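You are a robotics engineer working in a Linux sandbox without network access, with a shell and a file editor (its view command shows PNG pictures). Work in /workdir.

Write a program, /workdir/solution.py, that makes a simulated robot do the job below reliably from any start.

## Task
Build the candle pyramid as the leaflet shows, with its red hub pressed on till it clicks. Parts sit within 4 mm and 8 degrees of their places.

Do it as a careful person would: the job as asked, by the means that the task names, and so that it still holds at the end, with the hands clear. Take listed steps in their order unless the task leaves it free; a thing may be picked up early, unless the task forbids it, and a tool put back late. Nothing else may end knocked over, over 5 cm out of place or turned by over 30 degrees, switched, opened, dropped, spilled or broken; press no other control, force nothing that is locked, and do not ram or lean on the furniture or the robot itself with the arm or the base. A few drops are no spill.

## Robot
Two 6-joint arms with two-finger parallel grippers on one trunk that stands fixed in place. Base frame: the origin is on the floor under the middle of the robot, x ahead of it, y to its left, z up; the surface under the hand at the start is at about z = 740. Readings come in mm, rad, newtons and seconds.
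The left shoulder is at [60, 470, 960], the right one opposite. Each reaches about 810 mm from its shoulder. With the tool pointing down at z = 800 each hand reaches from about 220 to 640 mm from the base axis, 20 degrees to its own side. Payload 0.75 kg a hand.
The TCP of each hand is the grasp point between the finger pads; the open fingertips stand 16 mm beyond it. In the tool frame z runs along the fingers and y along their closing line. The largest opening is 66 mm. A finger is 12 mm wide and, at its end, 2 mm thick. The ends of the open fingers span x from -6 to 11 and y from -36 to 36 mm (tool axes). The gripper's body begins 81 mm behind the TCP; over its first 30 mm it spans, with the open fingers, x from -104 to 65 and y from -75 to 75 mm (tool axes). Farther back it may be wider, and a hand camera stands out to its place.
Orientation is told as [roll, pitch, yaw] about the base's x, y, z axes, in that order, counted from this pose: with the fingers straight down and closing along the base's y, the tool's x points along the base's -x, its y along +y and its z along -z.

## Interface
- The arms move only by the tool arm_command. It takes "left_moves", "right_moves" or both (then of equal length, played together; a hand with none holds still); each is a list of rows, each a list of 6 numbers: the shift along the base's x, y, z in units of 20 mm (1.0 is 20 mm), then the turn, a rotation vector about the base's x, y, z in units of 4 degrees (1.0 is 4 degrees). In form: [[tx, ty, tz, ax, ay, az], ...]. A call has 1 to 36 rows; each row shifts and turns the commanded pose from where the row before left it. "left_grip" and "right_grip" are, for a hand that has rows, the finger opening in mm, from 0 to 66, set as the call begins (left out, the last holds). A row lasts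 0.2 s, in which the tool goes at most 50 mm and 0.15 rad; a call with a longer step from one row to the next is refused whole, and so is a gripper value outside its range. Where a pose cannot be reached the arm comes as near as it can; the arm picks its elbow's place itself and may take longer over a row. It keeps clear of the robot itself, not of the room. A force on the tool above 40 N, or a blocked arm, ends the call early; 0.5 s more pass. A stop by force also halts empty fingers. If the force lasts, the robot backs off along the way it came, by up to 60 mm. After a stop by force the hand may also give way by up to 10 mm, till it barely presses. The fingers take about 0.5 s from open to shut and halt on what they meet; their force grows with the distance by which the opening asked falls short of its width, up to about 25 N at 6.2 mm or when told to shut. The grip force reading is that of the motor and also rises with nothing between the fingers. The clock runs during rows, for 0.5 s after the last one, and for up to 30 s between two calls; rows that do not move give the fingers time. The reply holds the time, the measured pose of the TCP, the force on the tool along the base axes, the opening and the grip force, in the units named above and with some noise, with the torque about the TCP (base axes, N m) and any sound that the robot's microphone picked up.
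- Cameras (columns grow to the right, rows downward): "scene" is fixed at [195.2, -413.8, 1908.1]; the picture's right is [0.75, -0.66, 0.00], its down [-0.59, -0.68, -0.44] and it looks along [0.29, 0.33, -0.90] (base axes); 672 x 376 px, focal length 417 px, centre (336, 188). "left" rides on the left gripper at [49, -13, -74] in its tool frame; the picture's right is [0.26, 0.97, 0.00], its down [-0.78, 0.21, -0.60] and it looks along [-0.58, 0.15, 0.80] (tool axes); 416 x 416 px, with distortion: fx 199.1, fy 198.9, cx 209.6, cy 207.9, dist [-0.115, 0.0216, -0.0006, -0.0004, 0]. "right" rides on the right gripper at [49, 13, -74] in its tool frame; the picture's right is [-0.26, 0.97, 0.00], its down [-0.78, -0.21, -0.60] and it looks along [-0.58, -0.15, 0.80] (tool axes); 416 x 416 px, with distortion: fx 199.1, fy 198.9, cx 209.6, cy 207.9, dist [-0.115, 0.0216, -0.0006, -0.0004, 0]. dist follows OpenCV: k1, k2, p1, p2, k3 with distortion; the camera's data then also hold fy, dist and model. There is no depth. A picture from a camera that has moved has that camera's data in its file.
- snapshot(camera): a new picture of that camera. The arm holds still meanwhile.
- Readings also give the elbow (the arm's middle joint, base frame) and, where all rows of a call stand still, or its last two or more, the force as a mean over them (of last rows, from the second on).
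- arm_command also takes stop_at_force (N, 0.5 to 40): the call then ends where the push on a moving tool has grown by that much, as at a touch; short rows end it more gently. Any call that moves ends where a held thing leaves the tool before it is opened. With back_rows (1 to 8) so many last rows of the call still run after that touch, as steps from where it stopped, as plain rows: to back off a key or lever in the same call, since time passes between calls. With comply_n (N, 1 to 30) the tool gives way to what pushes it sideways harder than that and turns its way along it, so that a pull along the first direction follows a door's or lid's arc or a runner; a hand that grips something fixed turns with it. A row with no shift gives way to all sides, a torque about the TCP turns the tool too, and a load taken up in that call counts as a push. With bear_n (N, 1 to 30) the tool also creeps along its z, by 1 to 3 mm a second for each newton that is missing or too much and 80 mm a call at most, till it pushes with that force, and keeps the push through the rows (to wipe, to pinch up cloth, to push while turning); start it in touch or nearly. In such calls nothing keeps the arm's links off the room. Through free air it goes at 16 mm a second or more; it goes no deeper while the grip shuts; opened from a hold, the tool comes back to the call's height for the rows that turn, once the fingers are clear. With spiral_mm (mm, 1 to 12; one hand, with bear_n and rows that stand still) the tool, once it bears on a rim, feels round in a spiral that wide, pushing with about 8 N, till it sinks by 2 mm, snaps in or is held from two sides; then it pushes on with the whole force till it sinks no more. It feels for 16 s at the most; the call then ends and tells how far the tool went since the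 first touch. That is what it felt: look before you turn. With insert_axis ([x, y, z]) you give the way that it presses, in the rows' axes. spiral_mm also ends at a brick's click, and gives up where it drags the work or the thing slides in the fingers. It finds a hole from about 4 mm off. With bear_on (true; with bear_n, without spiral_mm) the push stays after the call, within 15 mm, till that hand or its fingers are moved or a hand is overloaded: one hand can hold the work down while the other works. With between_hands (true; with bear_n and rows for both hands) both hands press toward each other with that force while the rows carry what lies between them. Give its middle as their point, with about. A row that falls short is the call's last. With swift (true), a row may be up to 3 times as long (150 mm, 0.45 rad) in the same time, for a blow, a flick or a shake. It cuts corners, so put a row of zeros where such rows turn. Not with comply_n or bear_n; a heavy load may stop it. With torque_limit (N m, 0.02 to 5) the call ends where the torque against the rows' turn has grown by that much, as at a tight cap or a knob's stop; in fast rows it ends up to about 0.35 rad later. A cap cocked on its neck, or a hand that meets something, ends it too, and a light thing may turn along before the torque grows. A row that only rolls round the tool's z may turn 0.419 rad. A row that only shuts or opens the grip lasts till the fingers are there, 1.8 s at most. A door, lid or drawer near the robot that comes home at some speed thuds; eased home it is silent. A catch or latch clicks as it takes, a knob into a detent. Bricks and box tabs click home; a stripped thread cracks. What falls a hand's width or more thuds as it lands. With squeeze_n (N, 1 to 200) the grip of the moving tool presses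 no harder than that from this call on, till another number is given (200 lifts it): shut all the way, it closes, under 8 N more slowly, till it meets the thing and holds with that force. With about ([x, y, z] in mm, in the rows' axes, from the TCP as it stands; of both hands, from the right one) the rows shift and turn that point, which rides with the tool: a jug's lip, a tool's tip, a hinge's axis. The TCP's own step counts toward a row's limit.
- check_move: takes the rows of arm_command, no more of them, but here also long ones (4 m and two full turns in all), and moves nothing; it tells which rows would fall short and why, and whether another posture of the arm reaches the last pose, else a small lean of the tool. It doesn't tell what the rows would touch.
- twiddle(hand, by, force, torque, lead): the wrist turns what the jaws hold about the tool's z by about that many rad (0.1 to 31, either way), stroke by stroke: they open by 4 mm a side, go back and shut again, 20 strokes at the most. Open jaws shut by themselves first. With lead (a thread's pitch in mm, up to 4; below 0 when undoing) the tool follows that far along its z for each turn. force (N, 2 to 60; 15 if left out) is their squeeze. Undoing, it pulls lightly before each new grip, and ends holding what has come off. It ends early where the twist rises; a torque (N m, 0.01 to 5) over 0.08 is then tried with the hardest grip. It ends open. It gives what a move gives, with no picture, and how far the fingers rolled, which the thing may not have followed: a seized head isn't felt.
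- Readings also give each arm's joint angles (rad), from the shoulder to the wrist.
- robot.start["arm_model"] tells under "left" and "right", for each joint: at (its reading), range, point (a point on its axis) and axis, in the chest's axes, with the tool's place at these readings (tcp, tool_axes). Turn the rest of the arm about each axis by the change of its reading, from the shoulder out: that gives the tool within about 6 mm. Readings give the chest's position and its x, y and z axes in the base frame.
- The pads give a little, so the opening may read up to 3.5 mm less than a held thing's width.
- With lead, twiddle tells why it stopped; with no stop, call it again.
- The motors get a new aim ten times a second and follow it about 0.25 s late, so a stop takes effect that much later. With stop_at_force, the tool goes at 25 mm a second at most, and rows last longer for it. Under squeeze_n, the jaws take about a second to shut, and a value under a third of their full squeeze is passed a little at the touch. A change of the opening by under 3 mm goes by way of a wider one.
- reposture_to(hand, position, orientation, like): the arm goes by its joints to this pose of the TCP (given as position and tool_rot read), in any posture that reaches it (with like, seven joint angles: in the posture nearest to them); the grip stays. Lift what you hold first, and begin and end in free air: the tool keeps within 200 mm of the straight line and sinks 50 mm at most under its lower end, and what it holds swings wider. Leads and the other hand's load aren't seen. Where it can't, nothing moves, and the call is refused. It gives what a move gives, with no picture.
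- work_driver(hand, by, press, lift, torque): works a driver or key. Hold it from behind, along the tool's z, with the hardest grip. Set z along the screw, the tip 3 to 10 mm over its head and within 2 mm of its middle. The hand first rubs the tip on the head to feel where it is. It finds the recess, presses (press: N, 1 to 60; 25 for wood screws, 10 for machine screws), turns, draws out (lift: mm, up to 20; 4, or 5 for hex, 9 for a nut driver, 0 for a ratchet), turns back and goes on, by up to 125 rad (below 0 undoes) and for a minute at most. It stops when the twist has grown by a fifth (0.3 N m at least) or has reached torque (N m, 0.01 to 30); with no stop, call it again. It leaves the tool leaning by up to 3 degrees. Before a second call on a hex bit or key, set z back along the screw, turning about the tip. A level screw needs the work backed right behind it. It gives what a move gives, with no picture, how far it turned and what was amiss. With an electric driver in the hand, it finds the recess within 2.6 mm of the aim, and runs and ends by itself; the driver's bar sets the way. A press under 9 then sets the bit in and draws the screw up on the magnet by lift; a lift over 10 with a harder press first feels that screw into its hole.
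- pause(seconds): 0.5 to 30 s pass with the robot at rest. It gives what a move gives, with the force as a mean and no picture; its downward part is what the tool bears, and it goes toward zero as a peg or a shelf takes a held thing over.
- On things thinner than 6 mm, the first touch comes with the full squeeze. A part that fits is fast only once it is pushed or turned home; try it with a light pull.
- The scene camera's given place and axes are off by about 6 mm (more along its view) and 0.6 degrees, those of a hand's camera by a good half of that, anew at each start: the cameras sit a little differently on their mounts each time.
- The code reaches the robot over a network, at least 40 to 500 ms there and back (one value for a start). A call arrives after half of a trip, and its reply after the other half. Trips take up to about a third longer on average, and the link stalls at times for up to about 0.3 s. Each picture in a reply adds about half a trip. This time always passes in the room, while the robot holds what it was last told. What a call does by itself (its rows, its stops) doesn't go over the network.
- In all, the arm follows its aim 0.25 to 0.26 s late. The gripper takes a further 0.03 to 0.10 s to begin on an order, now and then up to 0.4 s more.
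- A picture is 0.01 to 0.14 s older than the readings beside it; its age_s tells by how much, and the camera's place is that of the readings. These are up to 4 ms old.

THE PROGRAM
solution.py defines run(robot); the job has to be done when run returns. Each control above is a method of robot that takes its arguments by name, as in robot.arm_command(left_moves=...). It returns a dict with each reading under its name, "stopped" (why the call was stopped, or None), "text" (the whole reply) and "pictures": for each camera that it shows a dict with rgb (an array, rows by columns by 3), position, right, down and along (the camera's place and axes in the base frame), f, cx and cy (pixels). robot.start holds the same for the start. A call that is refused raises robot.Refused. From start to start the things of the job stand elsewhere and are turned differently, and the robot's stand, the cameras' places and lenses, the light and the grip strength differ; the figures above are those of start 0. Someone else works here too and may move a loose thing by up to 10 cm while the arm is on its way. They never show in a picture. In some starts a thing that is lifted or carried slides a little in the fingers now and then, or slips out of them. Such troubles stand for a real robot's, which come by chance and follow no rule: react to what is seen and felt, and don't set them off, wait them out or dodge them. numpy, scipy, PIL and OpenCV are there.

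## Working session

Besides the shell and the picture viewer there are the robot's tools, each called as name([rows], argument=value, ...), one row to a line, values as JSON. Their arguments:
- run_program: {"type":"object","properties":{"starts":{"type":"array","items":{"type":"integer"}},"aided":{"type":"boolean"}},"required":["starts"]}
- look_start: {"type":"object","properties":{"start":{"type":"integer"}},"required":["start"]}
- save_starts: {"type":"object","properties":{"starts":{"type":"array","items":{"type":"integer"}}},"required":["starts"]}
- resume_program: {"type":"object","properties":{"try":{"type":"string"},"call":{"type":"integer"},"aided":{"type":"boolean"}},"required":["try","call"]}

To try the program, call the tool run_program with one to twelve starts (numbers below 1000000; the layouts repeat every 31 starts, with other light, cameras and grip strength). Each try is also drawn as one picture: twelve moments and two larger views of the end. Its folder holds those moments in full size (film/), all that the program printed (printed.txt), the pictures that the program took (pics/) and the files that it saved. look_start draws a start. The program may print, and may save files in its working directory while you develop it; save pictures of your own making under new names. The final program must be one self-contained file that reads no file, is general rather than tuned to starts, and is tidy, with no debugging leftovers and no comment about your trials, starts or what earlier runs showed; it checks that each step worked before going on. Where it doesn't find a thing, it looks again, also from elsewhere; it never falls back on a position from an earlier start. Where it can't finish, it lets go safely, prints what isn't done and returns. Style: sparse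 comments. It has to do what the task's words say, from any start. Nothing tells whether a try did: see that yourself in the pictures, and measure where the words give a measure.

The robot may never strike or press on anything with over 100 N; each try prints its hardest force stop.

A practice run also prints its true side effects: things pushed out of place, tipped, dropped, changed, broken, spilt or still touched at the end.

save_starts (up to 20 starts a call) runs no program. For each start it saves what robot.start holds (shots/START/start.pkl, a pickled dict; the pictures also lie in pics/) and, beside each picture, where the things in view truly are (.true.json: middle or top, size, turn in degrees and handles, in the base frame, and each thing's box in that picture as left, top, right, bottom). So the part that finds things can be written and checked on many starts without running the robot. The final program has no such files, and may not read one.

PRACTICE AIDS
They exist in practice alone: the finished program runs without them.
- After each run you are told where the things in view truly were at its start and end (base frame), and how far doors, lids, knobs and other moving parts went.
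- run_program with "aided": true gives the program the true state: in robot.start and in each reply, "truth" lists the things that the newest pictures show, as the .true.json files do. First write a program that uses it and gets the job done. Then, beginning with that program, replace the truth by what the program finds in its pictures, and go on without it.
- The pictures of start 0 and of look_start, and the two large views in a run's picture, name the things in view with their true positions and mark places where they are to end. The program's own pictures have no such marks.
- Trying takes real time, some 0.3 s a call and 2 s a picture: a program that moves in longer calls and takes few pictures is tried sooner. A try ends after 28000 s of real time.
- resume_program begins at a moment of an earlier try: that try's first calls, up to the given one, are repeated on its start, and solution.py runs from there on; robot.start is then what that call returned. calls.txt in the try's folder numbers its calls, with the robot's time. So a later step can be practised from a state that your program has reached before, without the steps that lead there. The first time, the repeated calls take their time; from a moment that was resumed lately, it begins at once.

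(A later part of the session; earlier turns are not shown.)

```bash
cd /workdir && ls && wc -l src/*.py && cat fa.sh && cat /tmp/fa_10.txt | head -80
```

```text
__pycache__
an1.py
an2.py
an3.py
an4.py
an5.py
ba.py
basepos.py
build.py
cal_005_start0.pkl
cal_007_start3.pkl
cal_007_start40.pkl
cal_007_start52.pkl
cal_011_start5.pkl
cal_011_start7.pkl
col.py
col_012_start62.npz
col_012_start81.npz
col_013_start109.npz
col_013_start110.npz
col_013_start113.npz
col_013_start116.npz
col_013_start97.npz
colours.txt
cstat.py
dev.py
devrun.py
e1.py
e2.py
e3.py
e4.py
e5.py
e6.py
ed.py
ev1.py
ev2.py
ev3.py
f.sh
fa.sh
fake.py
fill.py
final.py
full.py
g2.pkl
jl.py
jl2.py
kin.py
lay.py
lay.txt
lay2.py
lean.py
mkcal.py
mkworld.py
mont.py
near_014_start0.npz
near_014_start2.npz
near_015_start2.npz
near_016_start0.npz
near_016_start2.npz
near_017_start0.npz
near_017_start2.npz
near_021_start0.npz
near_022_start0.npz
o.sh
p1.py
p2.py
p3.py
p4.py
p5.py
p6.py
p7.py
p8.py
pf.py
pics
rep.py
runs
sh.py
shots
sim0.py
solution.py
src
src_024
src_030
src_030b
src_bak1
src_bak2
stab.py
start0
t1.py
t10.py
t11.py
t12.py
t13.py
t14.py
t15.py
t16.py
t17.py
t18.py
t19.py
t2.py
t20.py
t21.py
t22.py
t23.py
t24.py
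t25.py
t26.py
t27.py
t28.py
t29.py
t3.py
t30.py
t31.py
t32.py
t33.py
t34.py
t35.py
t36.py
t37.py
t38.py
t39.py
t4.py
t40.py
t41.py
t42.py
t43.py
t44.py
t45.py
t46.py
t47.py
t48.py
t49.py
t5.py
t50.py
t51.py
t52.py
t53.py
t54.py
t55.py
t56.py
t57.py
t58.py
t59.py
t6.py
t60.py
t61.py
t62.py
t63.py
t64.py
t65.py
t66.py
t7.py
t8.py
t9.py
tr.py
train.py
turns.py
v
xlib.py
zo.py
zz.py
   161 src/a_math.py
   180 src/b_shape.py
    86 src/c_parts.py
   286 src/d_vision.py
   241 src/e_filter.py
   174 src/f_detect.py
   210 src/g_world.py
   318 src/h_motion.py
   348 src/i_plan.py
   321 src/j_handle.py
   244 src/k_build.py
  2569 total
#!/bin/bash
# fa.sh layouts... -> /tmp/fa_N.txt
printf '%s\n' "$@" | xargs -P2 -I{} sh -c 'V=1 timeout 1500 python -u fake.py {} > /tmp/fa_{}.txt 2>&1'
for n in "$@"; do grep 'trying\|Not in\|Error' /tmp/fa_$n.txt | sort | uniq -c; tail -1 /tmp/fa_$n.txt | sed 's/Rpi Rpi Rpi Ryo/P/;s/ | base moved/ b/;s/calls.*pics/p/'; done
2 site [501.  11. 740.] 3.09 [(0.9, array([430., -10.]))]
5 at grip [ 0.  0.  0. -0. -0. -0.]
7 closed 15 [ 0.  0.  0. -0. -0. -0.]
8 lifted 15 [0. 0. 0. 0. 0. 0.]
8 put down base 1.45 [430. -10. 740.] 0.0
14 site [430. -10. 740.] 0.92 []
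17 at grip [ 0.  0.  0.  0.  0. -0.]
19 closed 8 [ 0.  0.  0.  0.  0. -0.]
20 lifted 8 [0. 0. 0. 0. 0. 0.]
20 put down vane 7.21 [403. 308. 756.] 36.0
26 site [430. -10. 740.] 0.92 []
29 at grip [ 0.  0.  0. -0. -0. -0.]
31 closed 8 [ 0.  0.  0. -0. -0. -0.]
32 lifted 8 [0. 0. 0. 0. 0. 0.]
32 put down vane 9.11 [442. 138. 756.] 36.0
39 site [430. -10. 740.] 0.92 []
42 at grip [-0.  0.  0. -0.  0.  0.]
44 closed 8 [-0.  0.  0. -0.  0.  0.]
45 lifted 8 [0. 0. 0. 0. 0. 0.]
45 put down vane 19.81 [591. -11. 756.] 36.0
51 site [430. -10. 740.] 0.92 []
54 at grip [ 0.  0. -0.  0. -0.  0.]
56 closed 8 [ 0.  0. -0.  0. -0.  0.]
57 lifted 8 [0. 0. 0. 0. 0. 0.]
57 put down vane 19.81 [591. -11. 756.] 36.0
63 site [430. -10. 740.] 0.92 []
66 at grip [ 0. -0. -0. -0.  0. -0.]
68 closed 8 [ 0. -0. -0. -0.  0. -0.]
69 lifted 8 [0. 0. 0. 0. 0. 0.]
69 put down vane 19.81 [591. -11. 756.] 36.0
75 site [430. -10. 740.] 0.92 []
78 at grip [ 0. -0. -0. -0. -0.  0.]
80 closed 8 [ 0. -0. -0. -0. -0.  0.]
81 lifted 8 [0. 0. 0. 0. 0. 0.]
81 put down vane 19.81 [591. -11. 756.] 36.0
87 site [430. -10. 740.] 0.92 []
87 turntable [(1.04, 'right', 0)]
87 take [ 537. -425.  740.] 24.62 grip [-4.  0. 82.] 35.0
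90 at grip [ 0.  0.  0. -0. -0. -0.]
92 closed 13 [ 0.  0.  0. -0. -0. -0.]
93 lifted 13 [0. 0. 0. 0. 0. 0.]
104 sits turntable after 1 [ 0. -0. -0.] 0.0 0.4
104 tree [(1.49, 'left', -20), (0.94, 'left', 0), (0.88, 'left', 0)]
104 take [437. 442. 740.] 0.17 grip [ 3.  2. 18.] 45.0
108 at grip [ 0.  0.  0.  0. -0.  0.]
110 closed 27 [ 0.  0.  0.  0. -0.  0.]
111 lifted 27 [0. 0. 0. 0. 0. 0.]
120 sits tree after 1 [0.08 0.15 0.45] 0.03 0.4
120 tree [(1.61, 'left', -20), (1.06, 'left', 0)]
120 take [456. 251. 739.] 0.45 grip [-3. -1. 18.] 45.0
124 at grip [ 0. -0.  0. -0. -0.  0.]
126 closed 27 [ 0. -0.  0. -0. -0.  0.]
127 lifted 27 [0. 0. 0. 0. 0. 0.]
137 sits tree after 1 [-0.   0.   0.3] 0.0 0.4
137 tree [(1.96, 'left', -20)]
147 turned right -20.0 [ -0.  -0.   0.  -0.  -0. -20.]
147 tree [(1.49, 'left', 0)]
147 take [334. 216. 739.] 0.15 grip [-2.  3. 18.] 45.0
151 at grip [ 0. -0.  0. -0. -0. -0.]
153 closed 27 [ 0. -0.  0. -0. -0. -0.]
154 lifted 27 [0. 0. 0. 0. 0. 0.]
164 sits tree after 1 [ 0.  -0.   0.3] 0.0 0.4
164 pillar [(1.05, 'right', 0), (0.82, 'right', 0), (1.05, 'right', 0)]
164 take [ 589. -323.  754.] 0.29 grip [ 1. -5. 65.] 45.0
168 at grip [ 0.  0.  0.  0. -0.  0.]
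170 closed 13 [ 0.  0.  0.  0. -0.  0.]
172 lifted 13 [0. 0. 0. 0. 0. 0.]
183 sits pillar after 1 [-0.01  0.03  0.  ] 0.0 0.4
183 pillar [(0.83, 'right', 0), (1.06, 'right', 0)]
183 take [ 585. -278.  754.] 0.14 grip [ -1.  -5. 100.] 45.0
186 at grip [ 0.  0.  0.  0. -0. -0.]
188 closed 13 [ 0.  0.  0.  0. -0. -0.]
190 lifted 13 [0. 0. 0. 0. 0. 0.]
199 sits pillar after 1 [0.27 0.03 0.27] 0.04 0.4
199 pillar [(0.84, 'right', 0)]
199 take [ 580. -233.  754.] 0.18 grip [-2. -3. 64.] 30.0
202 at grip [ 0.    0.    0.   -0.01 -0.01  0.03]
204 closed 13 [ 0.    0.    0.   -0.01 -0.01  0.03]
206 lifted 13 [0. 0. 0. 0. 0. 0.]
215 sits pillar after 1 [-0. -0.  0.] 0.0 0.4
```

```bash
cd /workdir && cat src/k_build.py
```

```text
# ---------------------------------------------------------------- the job

class Builder(Handler):
    def __init__(self, robot):
        super().__init__(robot)
        self.passed_on, self.setbacks, self.reviewed = [], 0, False

    def sits_badly(self, body):
        askew = norm(body.seat.local(body.local.p) * (0.7, 0.7, 1)) > 3.5 or body.local.tilt() > 9 * DEG
        return askew and body.kind in ("tree", "candle", "vane") and body.failures < 3

    def audit(self):
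        """Takes back the parts that, also at a second look, have left their seats or sit badly."""
        doubtful = [body for body in self.seated(*STEPS) if body.trust < 0 or self.sits_badly(body)]
        for body in doubtful:
            self.log("doubt", body.kind, body.trust, body.seat.local(body.local.p), body.local.tilt() / DEG)  #DEV
            body.put(body.parent, Pose(body.seat.p, turn_onto(body.local.R[:, 2], EZ) @ body.local.R), variances(2, 3))
            body.trust = 0.1
        if doubtful and not self.base.lost:
            self.base.loosen(variances((3, 3, 0), (0, 0, 3)))
            self.review()
        for body in doubtful:
            if body.trust < 0:
                self.lose(body)
            elif self.sits_badly(body):
                self.log("sits badly", body.kind, body.seat.local(body.local.p), body.local.tilt() / DEG)  #DEV
                body.seat = None
                body.failures += 1

    def find(self, bodies):
        """Makes sure that the base and at least one of these bodies are known."""
        needed = [body for body in [self.base, *bodies] if body.lost]
        if needed:
            self.thorough = True
            for arm in self.arms.values():
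                self.park(arm)
            self.discover(self.look("scene"), LANDMARKS)
            self.search(needed, 3 if any(not body.lost for body in bodies) and not self.base.lost else 12)
        if self.base.lost or all(body.lost for body in bodies) and self.free_seats(bodies[0].kind):
            self.setbacks += 2
            raise Trouble("not found")

    def make_room(self):
        """Shifts a vane that lies where the base would stand much better; tells whether it did."""
        bar = min([self.site_cost(self.base.pose)] + [cost for cost, _ in self.base_sites()]) - 2.5
        for body in self.loose("vane") if bar > 0 else ():
            if norm(body.pose.p - self.base.pose.p) < 280 and body.pose.tilt() > 15 * DEG and not body.failures:
                with self.supposing(gone=[body]):
                    helps = any(cost < bar for cost, _ in self.base_sites())
                if helps and self.taking([body]):
                    return self.shift([body])
        return False

    def move_base(self):
        """Brings a base that stands awkwardly for the arms to a better place; tells whether it did."""
        places = [place for place in self.base_sites() if place[0] < self.site_cost(self.base.pose) - 1.5]
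        self.log("site", self.base.pose.p.round(), self.site_cost(self.base.pose), [(round(float(c), 1), p.p[:2]) for c, p in places[:1]])  #DEV
        options = []
        for arm in self.arms.values() if places else ():
            costs, grips = self.takings(arm, self.base)
            for cost, place in places[:6]:
                total = cost + costs + self.settings(arm, self.base, place, 30, np.isfinite(costs))[0]
                options.append((total.min(), arm, grips[total.argmin()]))
        best = cheapest(options)
        if best:
            self.base.failures += 1
            self.pick(best[1], self.base, best[2])
            self.put_down(best[1], places)
        return bool(best)

    def shift(self, bodies):
        """Takes up one of these parts, or else shoves one, or else takes up one that is in their way; tells whether it could."""
        taking = self.taking(bodies)
        for body in () if taking else bodies:
            way = self.shoving(body)
            if way:
                self.shove(way[1], body, *way[2:])
                self.find([body])
                return True
        taking = taking or self.taking([other for other in map(self.blocker, bodies) if other])
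        if not taking:
            return False
        _, arm, body, grip = taking
        costs, grips = self.takings(arm, body, None, PARTS[body.kind].plain)
        if np.isfinite(costs.min()):
            costs, grips = costs[np.isfinite(costs)], grips[np.isfinite(costs)]
            totals = [costs + onward for onward, _ in self.stopovers(arm, body, grips)]
            grip = grips[np.min(totals or [costs], 0).argmin()]
        body.failures += 1
        self.pick(arm, body, grip)
        return True

    def set_aside(self, arm):
        body = arm.held
        places = self.base_sites() if body is self.base else self.stopovers(arm, body, body.local.inv()[None])
        self.put_down(arm, [(np.min(cost), place) for cost, place in places])

    def clear_ground(self, kind):
        """Shifts a later part that would be hard to take beside the grown pyramid; tells whether there was one."""
        for body in self.loose(*STEPS[STEPS.index(kind) + 1:]):
            with self.supposing(due=body):
                later = self.taking([body], rolled=False)
            if later and later[0] > 5:
                now = self.taking([body], rolled=False)
                later = not now or now[0] > later[0] - 2
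            if not later and body.failures < 4 and self.shift([body]):
                return True
        return False

    def deliver(self, arm):
        """Seats the held part, or else turns the rotor for it or puts it down."""
        body = arm.held
        if body is self.base:
            return self.set_aside(arm)
        if body.kind == "vane" and body.local.R[2, 2] > 0.55 and self.setbacks % 4 < 3:
            return self.hand_over(arm)
        self.find([body])
        best = None
        if body.kind == self.next_step() and self.setbacks % 3 < 2:
            best = cheapest((costs[0] + bool(angle), seat, angle) for (_, seat, angle), costs in self.seatings(body, {arm: True}).items())
        if not best:
            self.set_aside(arm)
        elif best[2]:
            self.turn_rotor(best[2])
        else:
            self.insert(arm, best[1])

    def advance(self, kind):
        """One piece of work toward seating the next part of this kind."""
        self.find([body for body in self.of_kind(kind) if not body.seat])
        if kind != self.next_step():
            return
        if kind == "turntable" and self.base.failures < 3 and (self.make_room() or self.move_base()):
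            return
        if kind in ("turntable", "pillar", "yoke", "hub") and not self.seated(kind) and self.clear_ground(kind):
            return
        loose = self.loose(kind)
        # A seat beyond one arm's reach can be filled by the other arm from a seat that both reach.
        seated = [body for body in self.seated(kind) if kind in ("pillar", "candle") and body not in self.passed_on]
        plans = self.plan(kind, loose + seated) if loose else []
        self.log(kind, [(round(float(p[0]), 2), p[1].name, round(p[5] / DEG)) for p in plans])  #DEV
        if not plans:
            if not self.shift(loose):
                for body in loose:
                    body.loosen(variances(5, 6))
                    self.lose(body)
                raise Trouble("out of reach")
            return
        _, arm, body, grip, seat, angle = (min if kind in ROTOR else max)(plans, key=lambda plan: plan[0])
        if angle:
            return self.turn_rotor(angle)
        if body.seat:
            self.passed_on.append(body)
        self.log("take", body.pose.p.round(), body.pose.tilt() / DEG, "grip", grip(PAD).round(), np.arccos(-grip.R[2, 2]) / DEG)  #DEV
        body.failures += 1
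        self.pick(arm, body, grip)
        self.insert(arm, seat)
        body.failures -= 1

    def withdraw(self):
        """Gets both hands clear after something went wrong."""
        self.floor = TABLE_Z
        for arm in self.arms.values():
            with contextlib.suppress(Trouble, self.robot.Refused):
                self.relax(arm)
            with contextlib.suppress(Trouble, self.robot.Refused):
                if self.clearance(arm, arm.q[None])[0] < 20:
                    if arm.held:
                        self.slide(arm, arm.pose.shifted(EZ * PARTS[arm.held.kind].rise), 5, free=False)
                    else:
                        self.let_go(arm, max(arm.width, 19))

    def lean(self):
        return norm(self.base.pose.local(self.hub.pose.p)[:2])

    def review(self):
        """Looks at the whole pyramid from both sides."""
        for arm in self.arms.values():
            self.park(arm)
        self.tag = "review"  #DEV
        self.sway(1, 1)
        for arm in self.arms.values():
            if not arm.held:
                self.view(arm, self.base.pose((0, 0, 120)), 280, 25 * DEG)
                self.look(arm.name)
                self.log("lean", self.base.pose.local(self.hub.pose.p))  #DEV
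                self.park(arm)

    def proceed(self):
        """Does the next piece of work; tells whether all is done."""
        self.audit()
        holder, kind = next((arm for arm in self.arms.values() if arm.held), None), self.next_step()
        reviewed, self.reviewed = self.reviewed, False
        if holder:
            self.deliver(holder)
        elif kind:
            self.advance(kind)
        elif not reviewed:
            self.review()
            self.reviewed = True
        elif self.lean() > 3:
            self.straighten()
        else:
            return True
        return False

    def build(self):
        record, rounds = 0, 0
        with contextlib.suppress(Trouble, self.robot.Refused):
            self.survey()
        while rounds < 20 and self.setbacks < 9:
            self.checkpoint()  #DEV
            if len(self.seated(*STEPS)) > record:
                record, rounds, self.setbacks = len(self.seated(*STEPS)), 0, 0
            rounds += 1
            self.unrest = min(0.4 * self.setbacks, 1.5)
            try:
                if self.proceed():
                    return
            except (Trouble, self.robot.Refused) as trouble:
                print(f"{self.next_step() or 'last look'}: {trouble}; trying again")
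                self.setbacks += 1
                self.withdraw()

    def finish(self):
        """Puts down what is still held, clears the hands and tells how far the job got."""
        for arm in self.arms.values():
            for _ in range(3):
                with contextlib.suppress(Trouble, self.robot.Refused):
                    if arm.held:
                        self.set_aside(arm)
                with contextlib.suppress(Trouble, self.robot.Refused):
                    self.park(arm)
        missing = [f"{len(self.free_seats(kind))} x {kind}" for kind in STEPS if self.free_seats(kind)]
        missing += ["the rotor leans"] * bool(not missing and self.lean() > 4)
        print("Not in place: " + ", ".join(missing) if missing else "The pyramid is built.")


def run(robot):
    builder = Builder(robot)
    builder.build()
    builder.finish()
```

```bash
cd /workdir && cat src/i_plan.py
```

```text
# ---------------------------------------------------------------- grips and seats

BACK_OFF, HOVER = 45, 18


class Part:
    """How a kind of part is held and where it sits.

    A hold is (point, finger depth beyond it, tilts of the tool, cost, roll about x).  Rolled holds serve to shift a
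    part that no plain hold gets at.  `entry` is how far the part goes into its seat.
    """

    def __init__(self, shape, thickness, opening, turns, holds, host=None, seats=(), entry=0.0, rise=None, azimuths=(0,)):
        self.thickness, self.opening, self.host, self.seats = thickness, opening, host, list(seats)
        self.entry, self.rise = entry, (rise or entry) + HOVER
        self.period = 2 * np.pi / turns if turns < 24 else 0
        self.turns = turned(np.arange(turns) * 2 * np.pi / turns)
        # A vane may be let go a little rolled, since it sinks back.
        self.releases = Pose([(0, 0, 0), (0, -0.7, 0.7)], rot_x(vec(0, -11) * DEG)) if shape is VANE else self.turns
        rows = [(*point, depth, tilt, flip, roll, azimuth, cost) for point, depth, tilts, cost, roll in holds
                for tilt, flip, azimuth in itertools.product(tilts, (0, 1), azimuths)]
        *point, depth, tilt, flip, roll, azimuth, costs = np.array(rows).T
        costs += 0.3 * ((np.minimum(np.abs(tilt), 100) - 40) / 30) ** 2 + 0.4 * (tilt < 0) + 0.5 * flip
        R = rot_x(roll * DEG) @ tool_axes(azimuth * DEG, tilt * DEG, flip * np.pi)
        grips = Pose(np.transpose(point) - R @ PAD + R[..., 2] * depth[:, None], R)
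        balls = hand_balls(opening)[hand_balls(opening)[:, 2] < -60]
        free = shape.gaps(grips(balls[:, :3]), balls[:, 3]) > 1
        for back in (0, 5, 10, 20):
            free &= (roll == 0) | (fingers(opening).gaps((grips * backed(back)).inv()(shape.skin), 0) > 1)
        self.grips, self.costs, self.plain = grips[free], costs[free], roll[free] == 0


def on_axis(height, depth, tilts, cost=0.0):
    return (0, 0, height), depth, tilts, cost, 0


ASKEW = (45, 60, 75, 90, 115, 135)
VANE_HOLDS = [
    *[((x, 0, 5), 0, range(-60, 61, 15), (x / 19) ** 2, 0) for x in (3, 12, 21)],
    *[((x, 0, 4.6), 3 - abs(tilt) / 12, [tilt], 1 + abs(off) / 20, face + off) for x in (3, 12, 18, 26)
      for tilt in range(-48, 49, 8) for face in (0, 90, 270) for off in (-30, -22, -14, -5, 5, 14, 22, 30)],
    *[((0, 0, -5), 0, range(-45, 46, 15), 1 + abs(off) / 20, 180 + off) for off in (-20, -10, 0, 10, 20)]]
TAB_WIDTH = 6.3
PARTS = dict(
    base=Part(BASE, 15, 40, 3, [on_axis(32, 6, (15, 30, 45))], azimuths=range(0, 120, 15)),
    turntable=Part(TURNTABLE, 13, 40, 24, [on_axis(88, 7, (35, 50, 65, 80)), on_axis(70, 7, (50, 65, 80), 0.15)], "base", [Pose((0, 0, 20))], 20),
    tree=Part(TREE, 27, 46, 24, [on_axis(22, 5, (15, 30, *ASKEW))], "turntable", [Pose((*xy, 29.7)) for xy in TREE_HOLES], 7.3),
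    pillar=Part(PILLAR, 13, 34, 24, [on_axis(z, 7, (30, 45, 60, 75), (z - 70) / 200) for z in (70, 105, 130)] + [on_axis(105, 2.5, ASKEW, 1)],
                "base", [Pose((*xy, 8)) for xy in PILLAR_HOLES], 12),
    yoke=Part(YOKE, 12, 30, 3, [((0, r, 5.5), 0.5, (20, 30, 40, 50), 0, 0) for r in (34, 44)], "base", [Pose((0, 0, 170))], 12, 60, [-90]),
    candle=Part(CANDLE, 12, 34, 24, [on_axis(52, 7, (15, 30, 45, 60, 75)), on_axis(48, 2, ASKEW, 1)],
                "base", [Pose((*xy, 23.8)) for xy in CUPS], 12.7),
    hub=Part(HUB, 62.5, OPEN, 24, [on_axis(16, 6, (30, 45, 60, 75))], "turntable", [Pose((0, 0, 195))], 13),
    vane=Part(VANE, 8, 19, 1, VANE_HOLDS, "hub", SLOTS, 16.4))


def strain(q):
    """A cost for joints near their limits, which grows steeply in the last bit before their stops."""
    margin = np.minimum(q - JOINT_LOW, JOINT_HIGH - q)
    cost = np.maximum(1 - margin / vec(0.2, 0.2, 0.6, 0.4, 0.3, 0.4), 0) ** 2 @ vec(1, 1, 2, 1, 1, 1)
    excess = np.maximum(-margin.min(-1), 0)
    return np.where(excess < 0.036, cost + 150 * excess, np.inf)


def cheapest(options):
    """The option (cost, ...) with the least finite cost, or None."""
    return min((option for option in options if np.isfinite(option[0])), key=lambda option: option[0], default=None)


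class Planner(Mover):
    turns = 0

    def access(self, arm, body, poses, grips, rise, wanted=True):
        """Costs [pose, grip] of holding a body there, with room to leave upward with it and backward without it.

        A hand that would be tucked under the vanes is hard to get out, which costs extra.
        """
        part = PARTS[body.kind]
        tools = poses[:, None] * grips
        stations = [tools * backed(BACK_OFF * s) for s in (0, 0.4, 1)] + [tools.shifted(EZ * rise * s) for s in (0.5, 1) if rise]
        q = np.array([arm.solve(station) for station in stations])
        least = 1 if body is arm.held else 3
        cost = np.where(wanted & (np.ptp(q, axis=0) < 0.9).all(-1), strain(q).max(0), np.inf)
        cost += sum(2 * (np.abs(q - posture).max(-1) < 0.2).any(0) for posture in arm.balked)
        cost += norm((q[0] - arm.ready) * JOINT_COST, axis=-1) / 1500 + self.random.random(cost.shape) * self.unrest
        room = np.full(cost.shape, 12.0)
        for k, station in enumerate(q):
            ok = np.isfinite(cost) & (room > least)
            if ok.any():
                width = part.opening if k < 3 else part.thickness
                room[ok] = np.minimum(room[ok], self.clearance(arm, station[ok], width, False, [body], 12, False, True))
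        cost = np.where(room > least, cost + (1 - room / 12) ** 2, np.inf)
        ok = np.isfinite(cost) & (tools.p[..., 2] < TABLE_Z + 150)
        if ok.any() and self.seated("vane"):
            overhead = [self.clearance(arm, arm.solve(tools[ok].shifted(EZ * up)), None, False, [body], 20, False) for up in (75, 110, 150)]
            cost[ok] += np.clip(20 - np.min(overhead, 0), 0, 30) / 7
        return cost

    def takings(self, arm, body, pose=None, wanted=True):
        """For each grip, the cost of taking a body with it and the tool's pose on the body."""
        part = PARTS[body.kind]
        cost = self.access(arm, body, (pose or body.pose) * part.turns, part.grips, 40, wanted)
        return cost.min(0) + part.costs, part.turns[cost.argmin(0)] * part.grips

    def settings(self, arm, body, goal, rise, wanted=True):
        """For each grip, or the one that the body is held with, the cost of setting it at a goal and its pose there."""
        part = PARTS[body.kind]
        grips = body.local.inv()[None] if body is arm.held else part.grips
        if goal.p[2] > TABLE_Z + 100:
            wanted = wanted & (np.abs(grips.R[:, 2, 1]) < 0.25) & (grips.R[:, 2, 2] < 0.3)
        cost = self.access(arm, body, goal * part.turns, grips, rise, wanted)
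        return cost.min(0), goal * part.turns[cost.argmin(0)]

    def release(self, arm, place):
        """The cost and the pose of letting go at a place on the table."""
        poses = place * PARTS[arm.held.kind].releases
        cost = self.access(arm, arm.held, poses, arm.held.local.inv()[None], 30)[:, 0] + norm(poses.p - place.p, axis=1)
        return cost.min(), poses[cost.argmin()]

    def taking(self, bodies, rolled=True):
        """The easiest way to take up one of these bodies, as (cost, arm, body, grip)."""
        for plain in (True, False)[:1 + rolled]:
            best = cheapest((costs.min() + 0.5 * body.failures, arm, body, grips[costs.argmin()]) for arm in self.arms.values()
                            for body in bodies for costs, grips in [self.takings(arm, body, None, PARTS[body.kind].plain == plain)])
            if best:
                return best
        return None

    @contextlib.contextmanager
    def supposing(self, angle=0.0, due=None, gone=(), empty=None):
        """Plans as if the rotor were turned, the pyramid built up to a body that is due, some bodies gone or a hand empty."""
        states = {node: dict(vars(node)) for node in [*self.bodies, *self.arms.values()]}
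        if empty:
            empty.held = None
        self.rotor.local = turned(angle) * self.rotor.local
        for body in gone:
            body.shape = None
        for kind in STEPS[:STEPS.index(due.kind) + (due.kind == "vane")] if due else ():
            for body, seat in zip([body for body in self.of_kind(kind) if not body.seat and body is not due], self.free_seats(kind)):
                body.parent, body.local, body.seat = self.host(kind), seat, seat
        try:
            yield
        finally:
            for node, state in states.items():
                vars(node).update(state)

    def next_step(self):
        return next((kind for kind in STEPS if self.free_seats(kind)), None)

    def loose(self, *kinds):
        return [body for body in self.of_kind(*kinds) if not body.seat and not body.lost]

    def blocker(self, body):
        """The loose part that keeps both hands from this one, if there is one."""
        others = sorted(set(self.loose(*STEPS)) - {body}, key=lambda other: norm(other.pose(other.shape.centre) - body.pose.p))
        for k, other in enumerate(others[:5]):
            with self.supposing(gone=others[:k + 1]):
                if self.taking([body]) or self.shoving(body):
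                    return other
        return None

    def seatings(self, body, wanted):
        """Costs of seating a body with each wanted grip of each arm, as {(arm, seat, turn of the rotor): costs}."""
        costs, tried = {}, set()
        for angle in sorted(np.arange(-160, 181, 20) * DEG, key=abs) if self.can_turn(body.kind) else [0]:
            effort = (0.4 + 0.6 * self.turns) * bool(angle) + 0.2 * abs(angle)
            with self.supposing(angle):
                for (arm, grips), seat in itertools.product(wanted.items(), self.free_seats(body.kind)):
                    direction = arm, round((heading(seat.p) + angle) / DEG) % 360
                    if np.any(grips) and direction not in tried:
                        tried.add(direction)
                        goal = self.host(body.kind).pose * seat
                        costs[arm, seat, angle] = self.settings(arm, body, goal, PARTS[body.kind].rise, grips)[0] + effort
        return costs

    def can_turn(self, kind):
        return kind == "tree" or kind == "vane" and bool(self.seated(kind))

    def plan(self, kind, sources):
        """For each seat that can be filled, the best way as (cost, arm, body, grip, seat, turn of the rotor)."""
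        takings = {(arm, body): self.takings(arm, body, None, PARTS[kind].plain) for arm in self.arms.values() for body in sources}
        wanted = {arm: np.isfinite([takings[arm, body][0] for body in sources]).any(0) for arm in self.arms.values()}
        options = []
        for (arm, seat, angle), setting in self.seatings(sources[0], wanted).items():
            for body in sources:
                total = takings[arm, body][0] + setting + 0.5 * body.failures + 3 * bool(body.seat)
                options.append((total.min(), arm, body, takings[arm, body][1][total.argmin()], seat, angle))
        plans = [cheapest(option for option in options if option[4] is seat) for seat in self.free_seats(kind)]
        return [plan for plan in plans if plan]

    def twisting(self, arm, angle):
        """The best grip for turning the rotor by its column, as (cost, arm, grip)."""
        rotor, part = self.rotor, PARTS["turntable"]
        grips = part.turns[:, None] * part.grips
        cost, start = np.broadcast_to(part.costs, grips.p.shape[:-1]), arm.solve(rotor.pose * grips)
        for share in (0, 0.5, 1.1):
            with self.supposing(angle * share):
                cost = cost + self.access(arm, rotor, rotor.pose * part.turns, part.grips, 0, np.isfinite(cost)) / 2
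                cost[np.abs(arm.solve(rotor.pose * grips) - start).max(-1) > 2.2] = np.inf
        return cost.min(), arm, grips[np.unravel_index(cost.argmin(), cost.shape)]

    def nudging(self, arm, angle):
        """The best way for shut fingers to push a seated vane round, as (cost, arm, poses of the tool)."""
        way = np.sign(angle)
        gaps = [heading(vane.pose.R[:, 0]) - way * 30 * DEG for vane in self.seated("vane")]
        gap, azimuth, tilt, roll = combinations(gaps, np.arange(-90, 91, 30) * DEG, vec(15, 30, 45) * DEG, np.arange(4) * np.pi / 2)
        arcs = np.linspace(0, angle + way * 14 * DEG, 7)
        tools = Pose(self.hub.pose((0, 0, 33)) + 100 * level(gap + arcs[:, None]), tool_axes(azimuth, tilt, roll)) * Pose((-1, 0, 16))
        stations = [(arcs[k], arm.solve(tools[k] * backed(back))) for k, back in ((0, 0), (6, 0), (2, 0), (4, 0), (0, 60), (6, 60))]
        q = np.array([station for _, station in stations])
        cost = np.where((np.ptp(q, axis=0) < 1.2).all(-1), strain(q).max(0) + norm((q[0] - arm.ready) * JOINT_COST, axis=-1) / 1000, np.inf)
        room = np.full(len(cost), 12.0)
        for arc, station in stations:
            ok = np.isfinite(cost) & (room > 5)
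            with self.supposing(arc):
                room[ok] = np.minimum(room[ok], self.clearance(arm, station[ok], 0, False, (), 12, False) if ok.any() else 0)
        cost = np.where(room > 5, cost + 2 * (1 - room / 12) ** 2 + self.random.random(len(cost)) * self.unrest, np.inf)
        return cost.min(), arm, tools[:, cost.argmin()]

    def handing(self, giver):
        """Where the other hand can best take over a part that is held from below, as (cost, pose, grip)."""
        body, taker, part = giver.held, self.other(giver), PARTS[giver.held.kind]
        held = body.local.inv()[None]
        facing = part.plain & (part.grips.R[..., 2] @ held.R[0, :, 2] < -0.6)
        grips = part.grips[facing]
        draws = self.random.uniform((270, -300, TABLE_Z + 100, -np.pi, 0, -np.pi), (520, 300, TABLE_Z + 350, *[np.pi] * 3), (4000, 6))
        poses = Pose(draws[:, :3], tool_axes(*draws[:, 3:].T))
        aside = np.maximum(280 - norm((poses.p - self.base.pose.p)[:, :2], axis=1), 0) / 50 + (poses.p[:, 2] - TABLE_Z) / 300
        cost = strain(giver.solve(poses * held)) + strain(taker.solve(poses[:, None] * grips)).min(1, initial=np.inf) + aside
        best = np.argsort(cost)[:60]
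        cost = self.access(giver, body, poses[best], held, 0) + self.access(taker, body, poses[best], grips, 0)
        cost += part.costs[facing] + aside[best, None] + grips.R[..., 2] @ held.R[0, :, 2] * 3
        return cheapest((cost[k, j], poses[best[k]], grips[j]) for k, j in np.ndindex(cost.shape))

    def room_around(self, body, poses, cap):
        """The room between a body at each pose and the other things; none beyond the part of the table that they span."""
        points = poses(body.shape.skin)
        room = self.distances(points.reshape(-1, 3), np.full(points.size // 3, float(cap)), [body]).reshape(points.shape[:-1]).min(-1)
        return room * ((points[..., :2] @ self.table[:, :2].T + self.table[:, 2]).max((-2, -1)) < 10)

    def stopovers(self, arm, body, grips):
        """Free places on the table for a part, each with the costs of putting it there with these grips and seating it later."""
        part, places, draw = PARTS[body.kind], [], np.random.default_rng(self.setbacks)
        needs = dict.fromkeys(self.arms.values(), np.full(len(part.costs), np.inf))
        with self.supposing(due=None if body.kind == self.next_step() else body, empty=arm):
            for (taker, _, _), costs in self.seatings(body, dict.fromkeys(needs, part.plain)).items():
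                needs[taker] = np.minimum(needs[taker], costs + part.costs)
        rests = [rest for rest in RESTS if rest.kind == body.kind and rest.on_table]
        as_held = Pose(-EZ * (body.shape.corners @ body.pose.R[2]).min(), body.pose.R)
        for poses in ([rest.pose for rest in rests if not rest.rare], [rest.pose for rest in rests], [as_held]):
            for pose in poses:
                count = 1500 if len(part.turns.p) > 3 else 10000
                spots = Pose(draw.uniform((250, -400, TABLE_Z), (580, 560, TABLE_Z), (count, 3)), rot_z(draw.uniform(0, 2 * np.pi, count))) * pose
                spots = spots[self.distances(spots(body.shape.centre[None])[:, 0], np.full(count, 30.0), [body]) > 22]
                cost = strain(arm.solve(spots[:, None, None] * part.releases[::4, None] * grips)).min((1, 2))
                spots, cost = spots[np.isfinite(cost)], cost[np.isfinite(cost)]
                cost += np.min([(strain(taker.solve(spots[:, None, None] * part.turns[::4, None] * part.grips[need < 20])) + need[need < 20])
                                .min((1, 2), initial=20) for taker, need in needs.items()], 0)
                cost += np.maximum(250 - norm(spots.p - self.base.pose.p, axis=1), 0) / 40 + draw.random(len(cost))
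                spots = spots[np.argsort(cost)]
                for first in range(0, len(cost), 40):
                    if sum(costs.min() < 6 for costs, _ in places) > 5 or len(places) > 150:
                        break
                    places += self.rated(arm, body, grips, spots[first:first + 40], needs)
            if places:
                break
        return sorted(places, key=lambda place: place[0].min())[:10]

    def rated(self, arm, body, grips, spots, needs):
        """Those stopovers at which there is room for the part and the hand."""
        part, room = PARTS[body.kind], self.room_around(body, spots, 50)
        spots, room = spots[room > 14], room[room > 14]
        if not len(room):
            return []
        costs = self.access(arm, body, (spots[:, None] * part.releases).flat(), grips, 30).reshape(len(room), -1, len(grips.p)).min(1)
        with self.supposing(due=body, empty=arm):
            onward = np.min([(self.access(taker, body, (spots[:, None] * part.turns).flat(), part.grips, 40, need < 20) + need)
                             .reshape(len(room), -1).min(1, initial=16) for taker, need in needs.items()], 0)
        return [(cost, spot) for cost, spot in zip(costs + (onward - room / 50)[:, None], spots) if np.isfinite(cost.min())]

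    def site_cost(self, pose):
        """How awkward it is for the two arms to build on a base that stands here."""
        left, right = (norm((pose.p - self.arms[name].shoulder)[:2]) for name in HANDS)
        askew = abs(wrap(heading(pose.R[:, 0]) - 30 * DEG, 120 * DEG))
        cups = pose(np.column_stack([CUPS, np.zeros(3)]))
        far_cup = norm((cups[cups[:, 1].argmax()] - self.arms["left"].shoulder)[:2])
        extra = np.interp(left, (675, 705), (0, 3.5)) + 20 * (pose.tilt() > 2.5 * DEG)
        return extra + np.maximum(vec(left - 560, right - 590, far_cup - 685, askew / DEG - 15), 0) @ (1 / vec(50, 40, 15, 12))

    def base_sites(self):
        """The best free places for the base, each with a cost."""
        places = []
        for x, y in zip(*combinations(np.arange(340, 600, 10.0), np.arange(-220, 140, 10.0))):
            place = min((Pose((x, y, TABLE_Z), rot_z(yaw * DEG)) for yaw in (30, 42)), key=self.site_cost)
            room = self.room_around(self.base, place, 40)
            if room > 10:
                places.append((self.site_cost(place) + 2 * (1 - room / 40) ** 2, place))
        return sorted(places, key=lambda place: place[0])[:12]

    def shoving(self, body):
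        """A way for shut fingertips to push a lying vane to where it can be taken, as (cost, arm, pose, stroke)."""
        if body.kind != "vane" or body.pose.tilt() < 15 * DEG:
            return None
        azimuth, tilt, roll = combinations(np.arange(-80, 81, 10) * DEG, np.arange(10, 56, 5) * DEG, np.arange(4) * np.pi / 2)
        hands = Pose(R=tool_axes(azimuth, tilt, roll)) * Pose(-PAD)
        middle = body.pose((52, 0, 4))
        skin = body.pose(body.shape.skin) - middle
        options = []
        for angle, length in itertools.product((0, 12, 60, 90, 120, 168, 180, 192, 240, 270, 300, 348), (35, 60)):
            way = level(heading(body.pose.R[:, 0]) + angle * DEG)
            moved = [body.pose.shifted(way * length * share) for share in (0, 0.3, 0.6, 1)]
            rooms = [self.room_around(body, pose, 20) for pose in moved]
            gap = 20 - (skin[np.abs(skin @ cross(EZ, way)) < 8] @ way).min()
            start, stroke = hands.shifted(vec(*(middle - gap * way)[:2], TABLE_Z + 3)), way * (length + 16)
            for arm in self.arms.values() if min(rooms[1:]) >= min(rooms[0], 4) else ():
                q = np.array([arm.solve(start.shifted(step)) for step in (0, stroke / 2, stroke, 35 * EZ, stroke + 35 * EZ)])
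                cost = strain(q).max(0) + tilt / 2
                best = np.argsort(cost)[:min(np.isfinite(cost).sum(), 60)]
                if len(best):
                    room = np.min([self.clearance(arm, station[best], 0, False, [body], 12, False) for station in q], 0)
                    cost = np.where(room > -1, cost[best] - room / 4, np.inf)
                    if np.isfinite(cost.min()):
                        gain = np.subtract(*[min(norm(pose((20, 0, 0)) - taker.shoulder) for taker in self.arms.values()) for pose in moved[::3]])
                        onward = min(30 - gain / 5 if gain > 15 else np.inf, *[self.takings(taker, body, moved[-1])[0].min() for taker in self.arms.values()])
                        options.append((cost.min() + onward - rooms[-1] / 10, arm, start[best[cost.argmin()]], stroke))
        return cheapest(options)

    def watch(self, arm, target, points, distance=150, across=None):
        """Brings a free hand's camera to where it sees most of these points, if need be across another line of sight."""
        q, distances, directions = self.viewpoints(arm, target, distance * vec(1, 1.3, 1.8, 2.4), vec(20, 35, 50) * DEG)
        cost = np.log(distances) + np.abs(directions[:, 2] + 0.5) + 0.5 * strain(q) + self.random.random(len(q)) * self.unrest
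        if across is not None:
            cost += 1.5 * (directions @ unit(across * (1, 1, 0))) ** 2
        worker = self.other(arm)
        scene = [(worker.shape, worker.pose), *worker.solids(arm.name)]
        scene += [(body.shape, body.pose) for body in self.bodies if not body.lost and body is not worker.held]
        cameras = arm.pose_at(q) * arm.camera.local
        for point in points:
            rays = cameras.p - point
            local = (cameras.inv() * Pose(point)).p
            hidden = np.abs(local[:, :2]).max(1) > 0.95 * local[:, 2]
            hidden |= cast(scene, point, rays / norm(rays, axis=1, keepdims=True))[0] < distances
            own = [(shape, arm.camera.local.inv()) for shape in (fingers(OPEN - 6), hand_body(OPEN))]
            hidden |= cast(own, np.zeros(3), local / norm(local, axis=1, keepdims=True))[1] >= 0
            cost += 4 / len(points) * hidden
        self.travel_to_best(arm, q, cost, 22)
```

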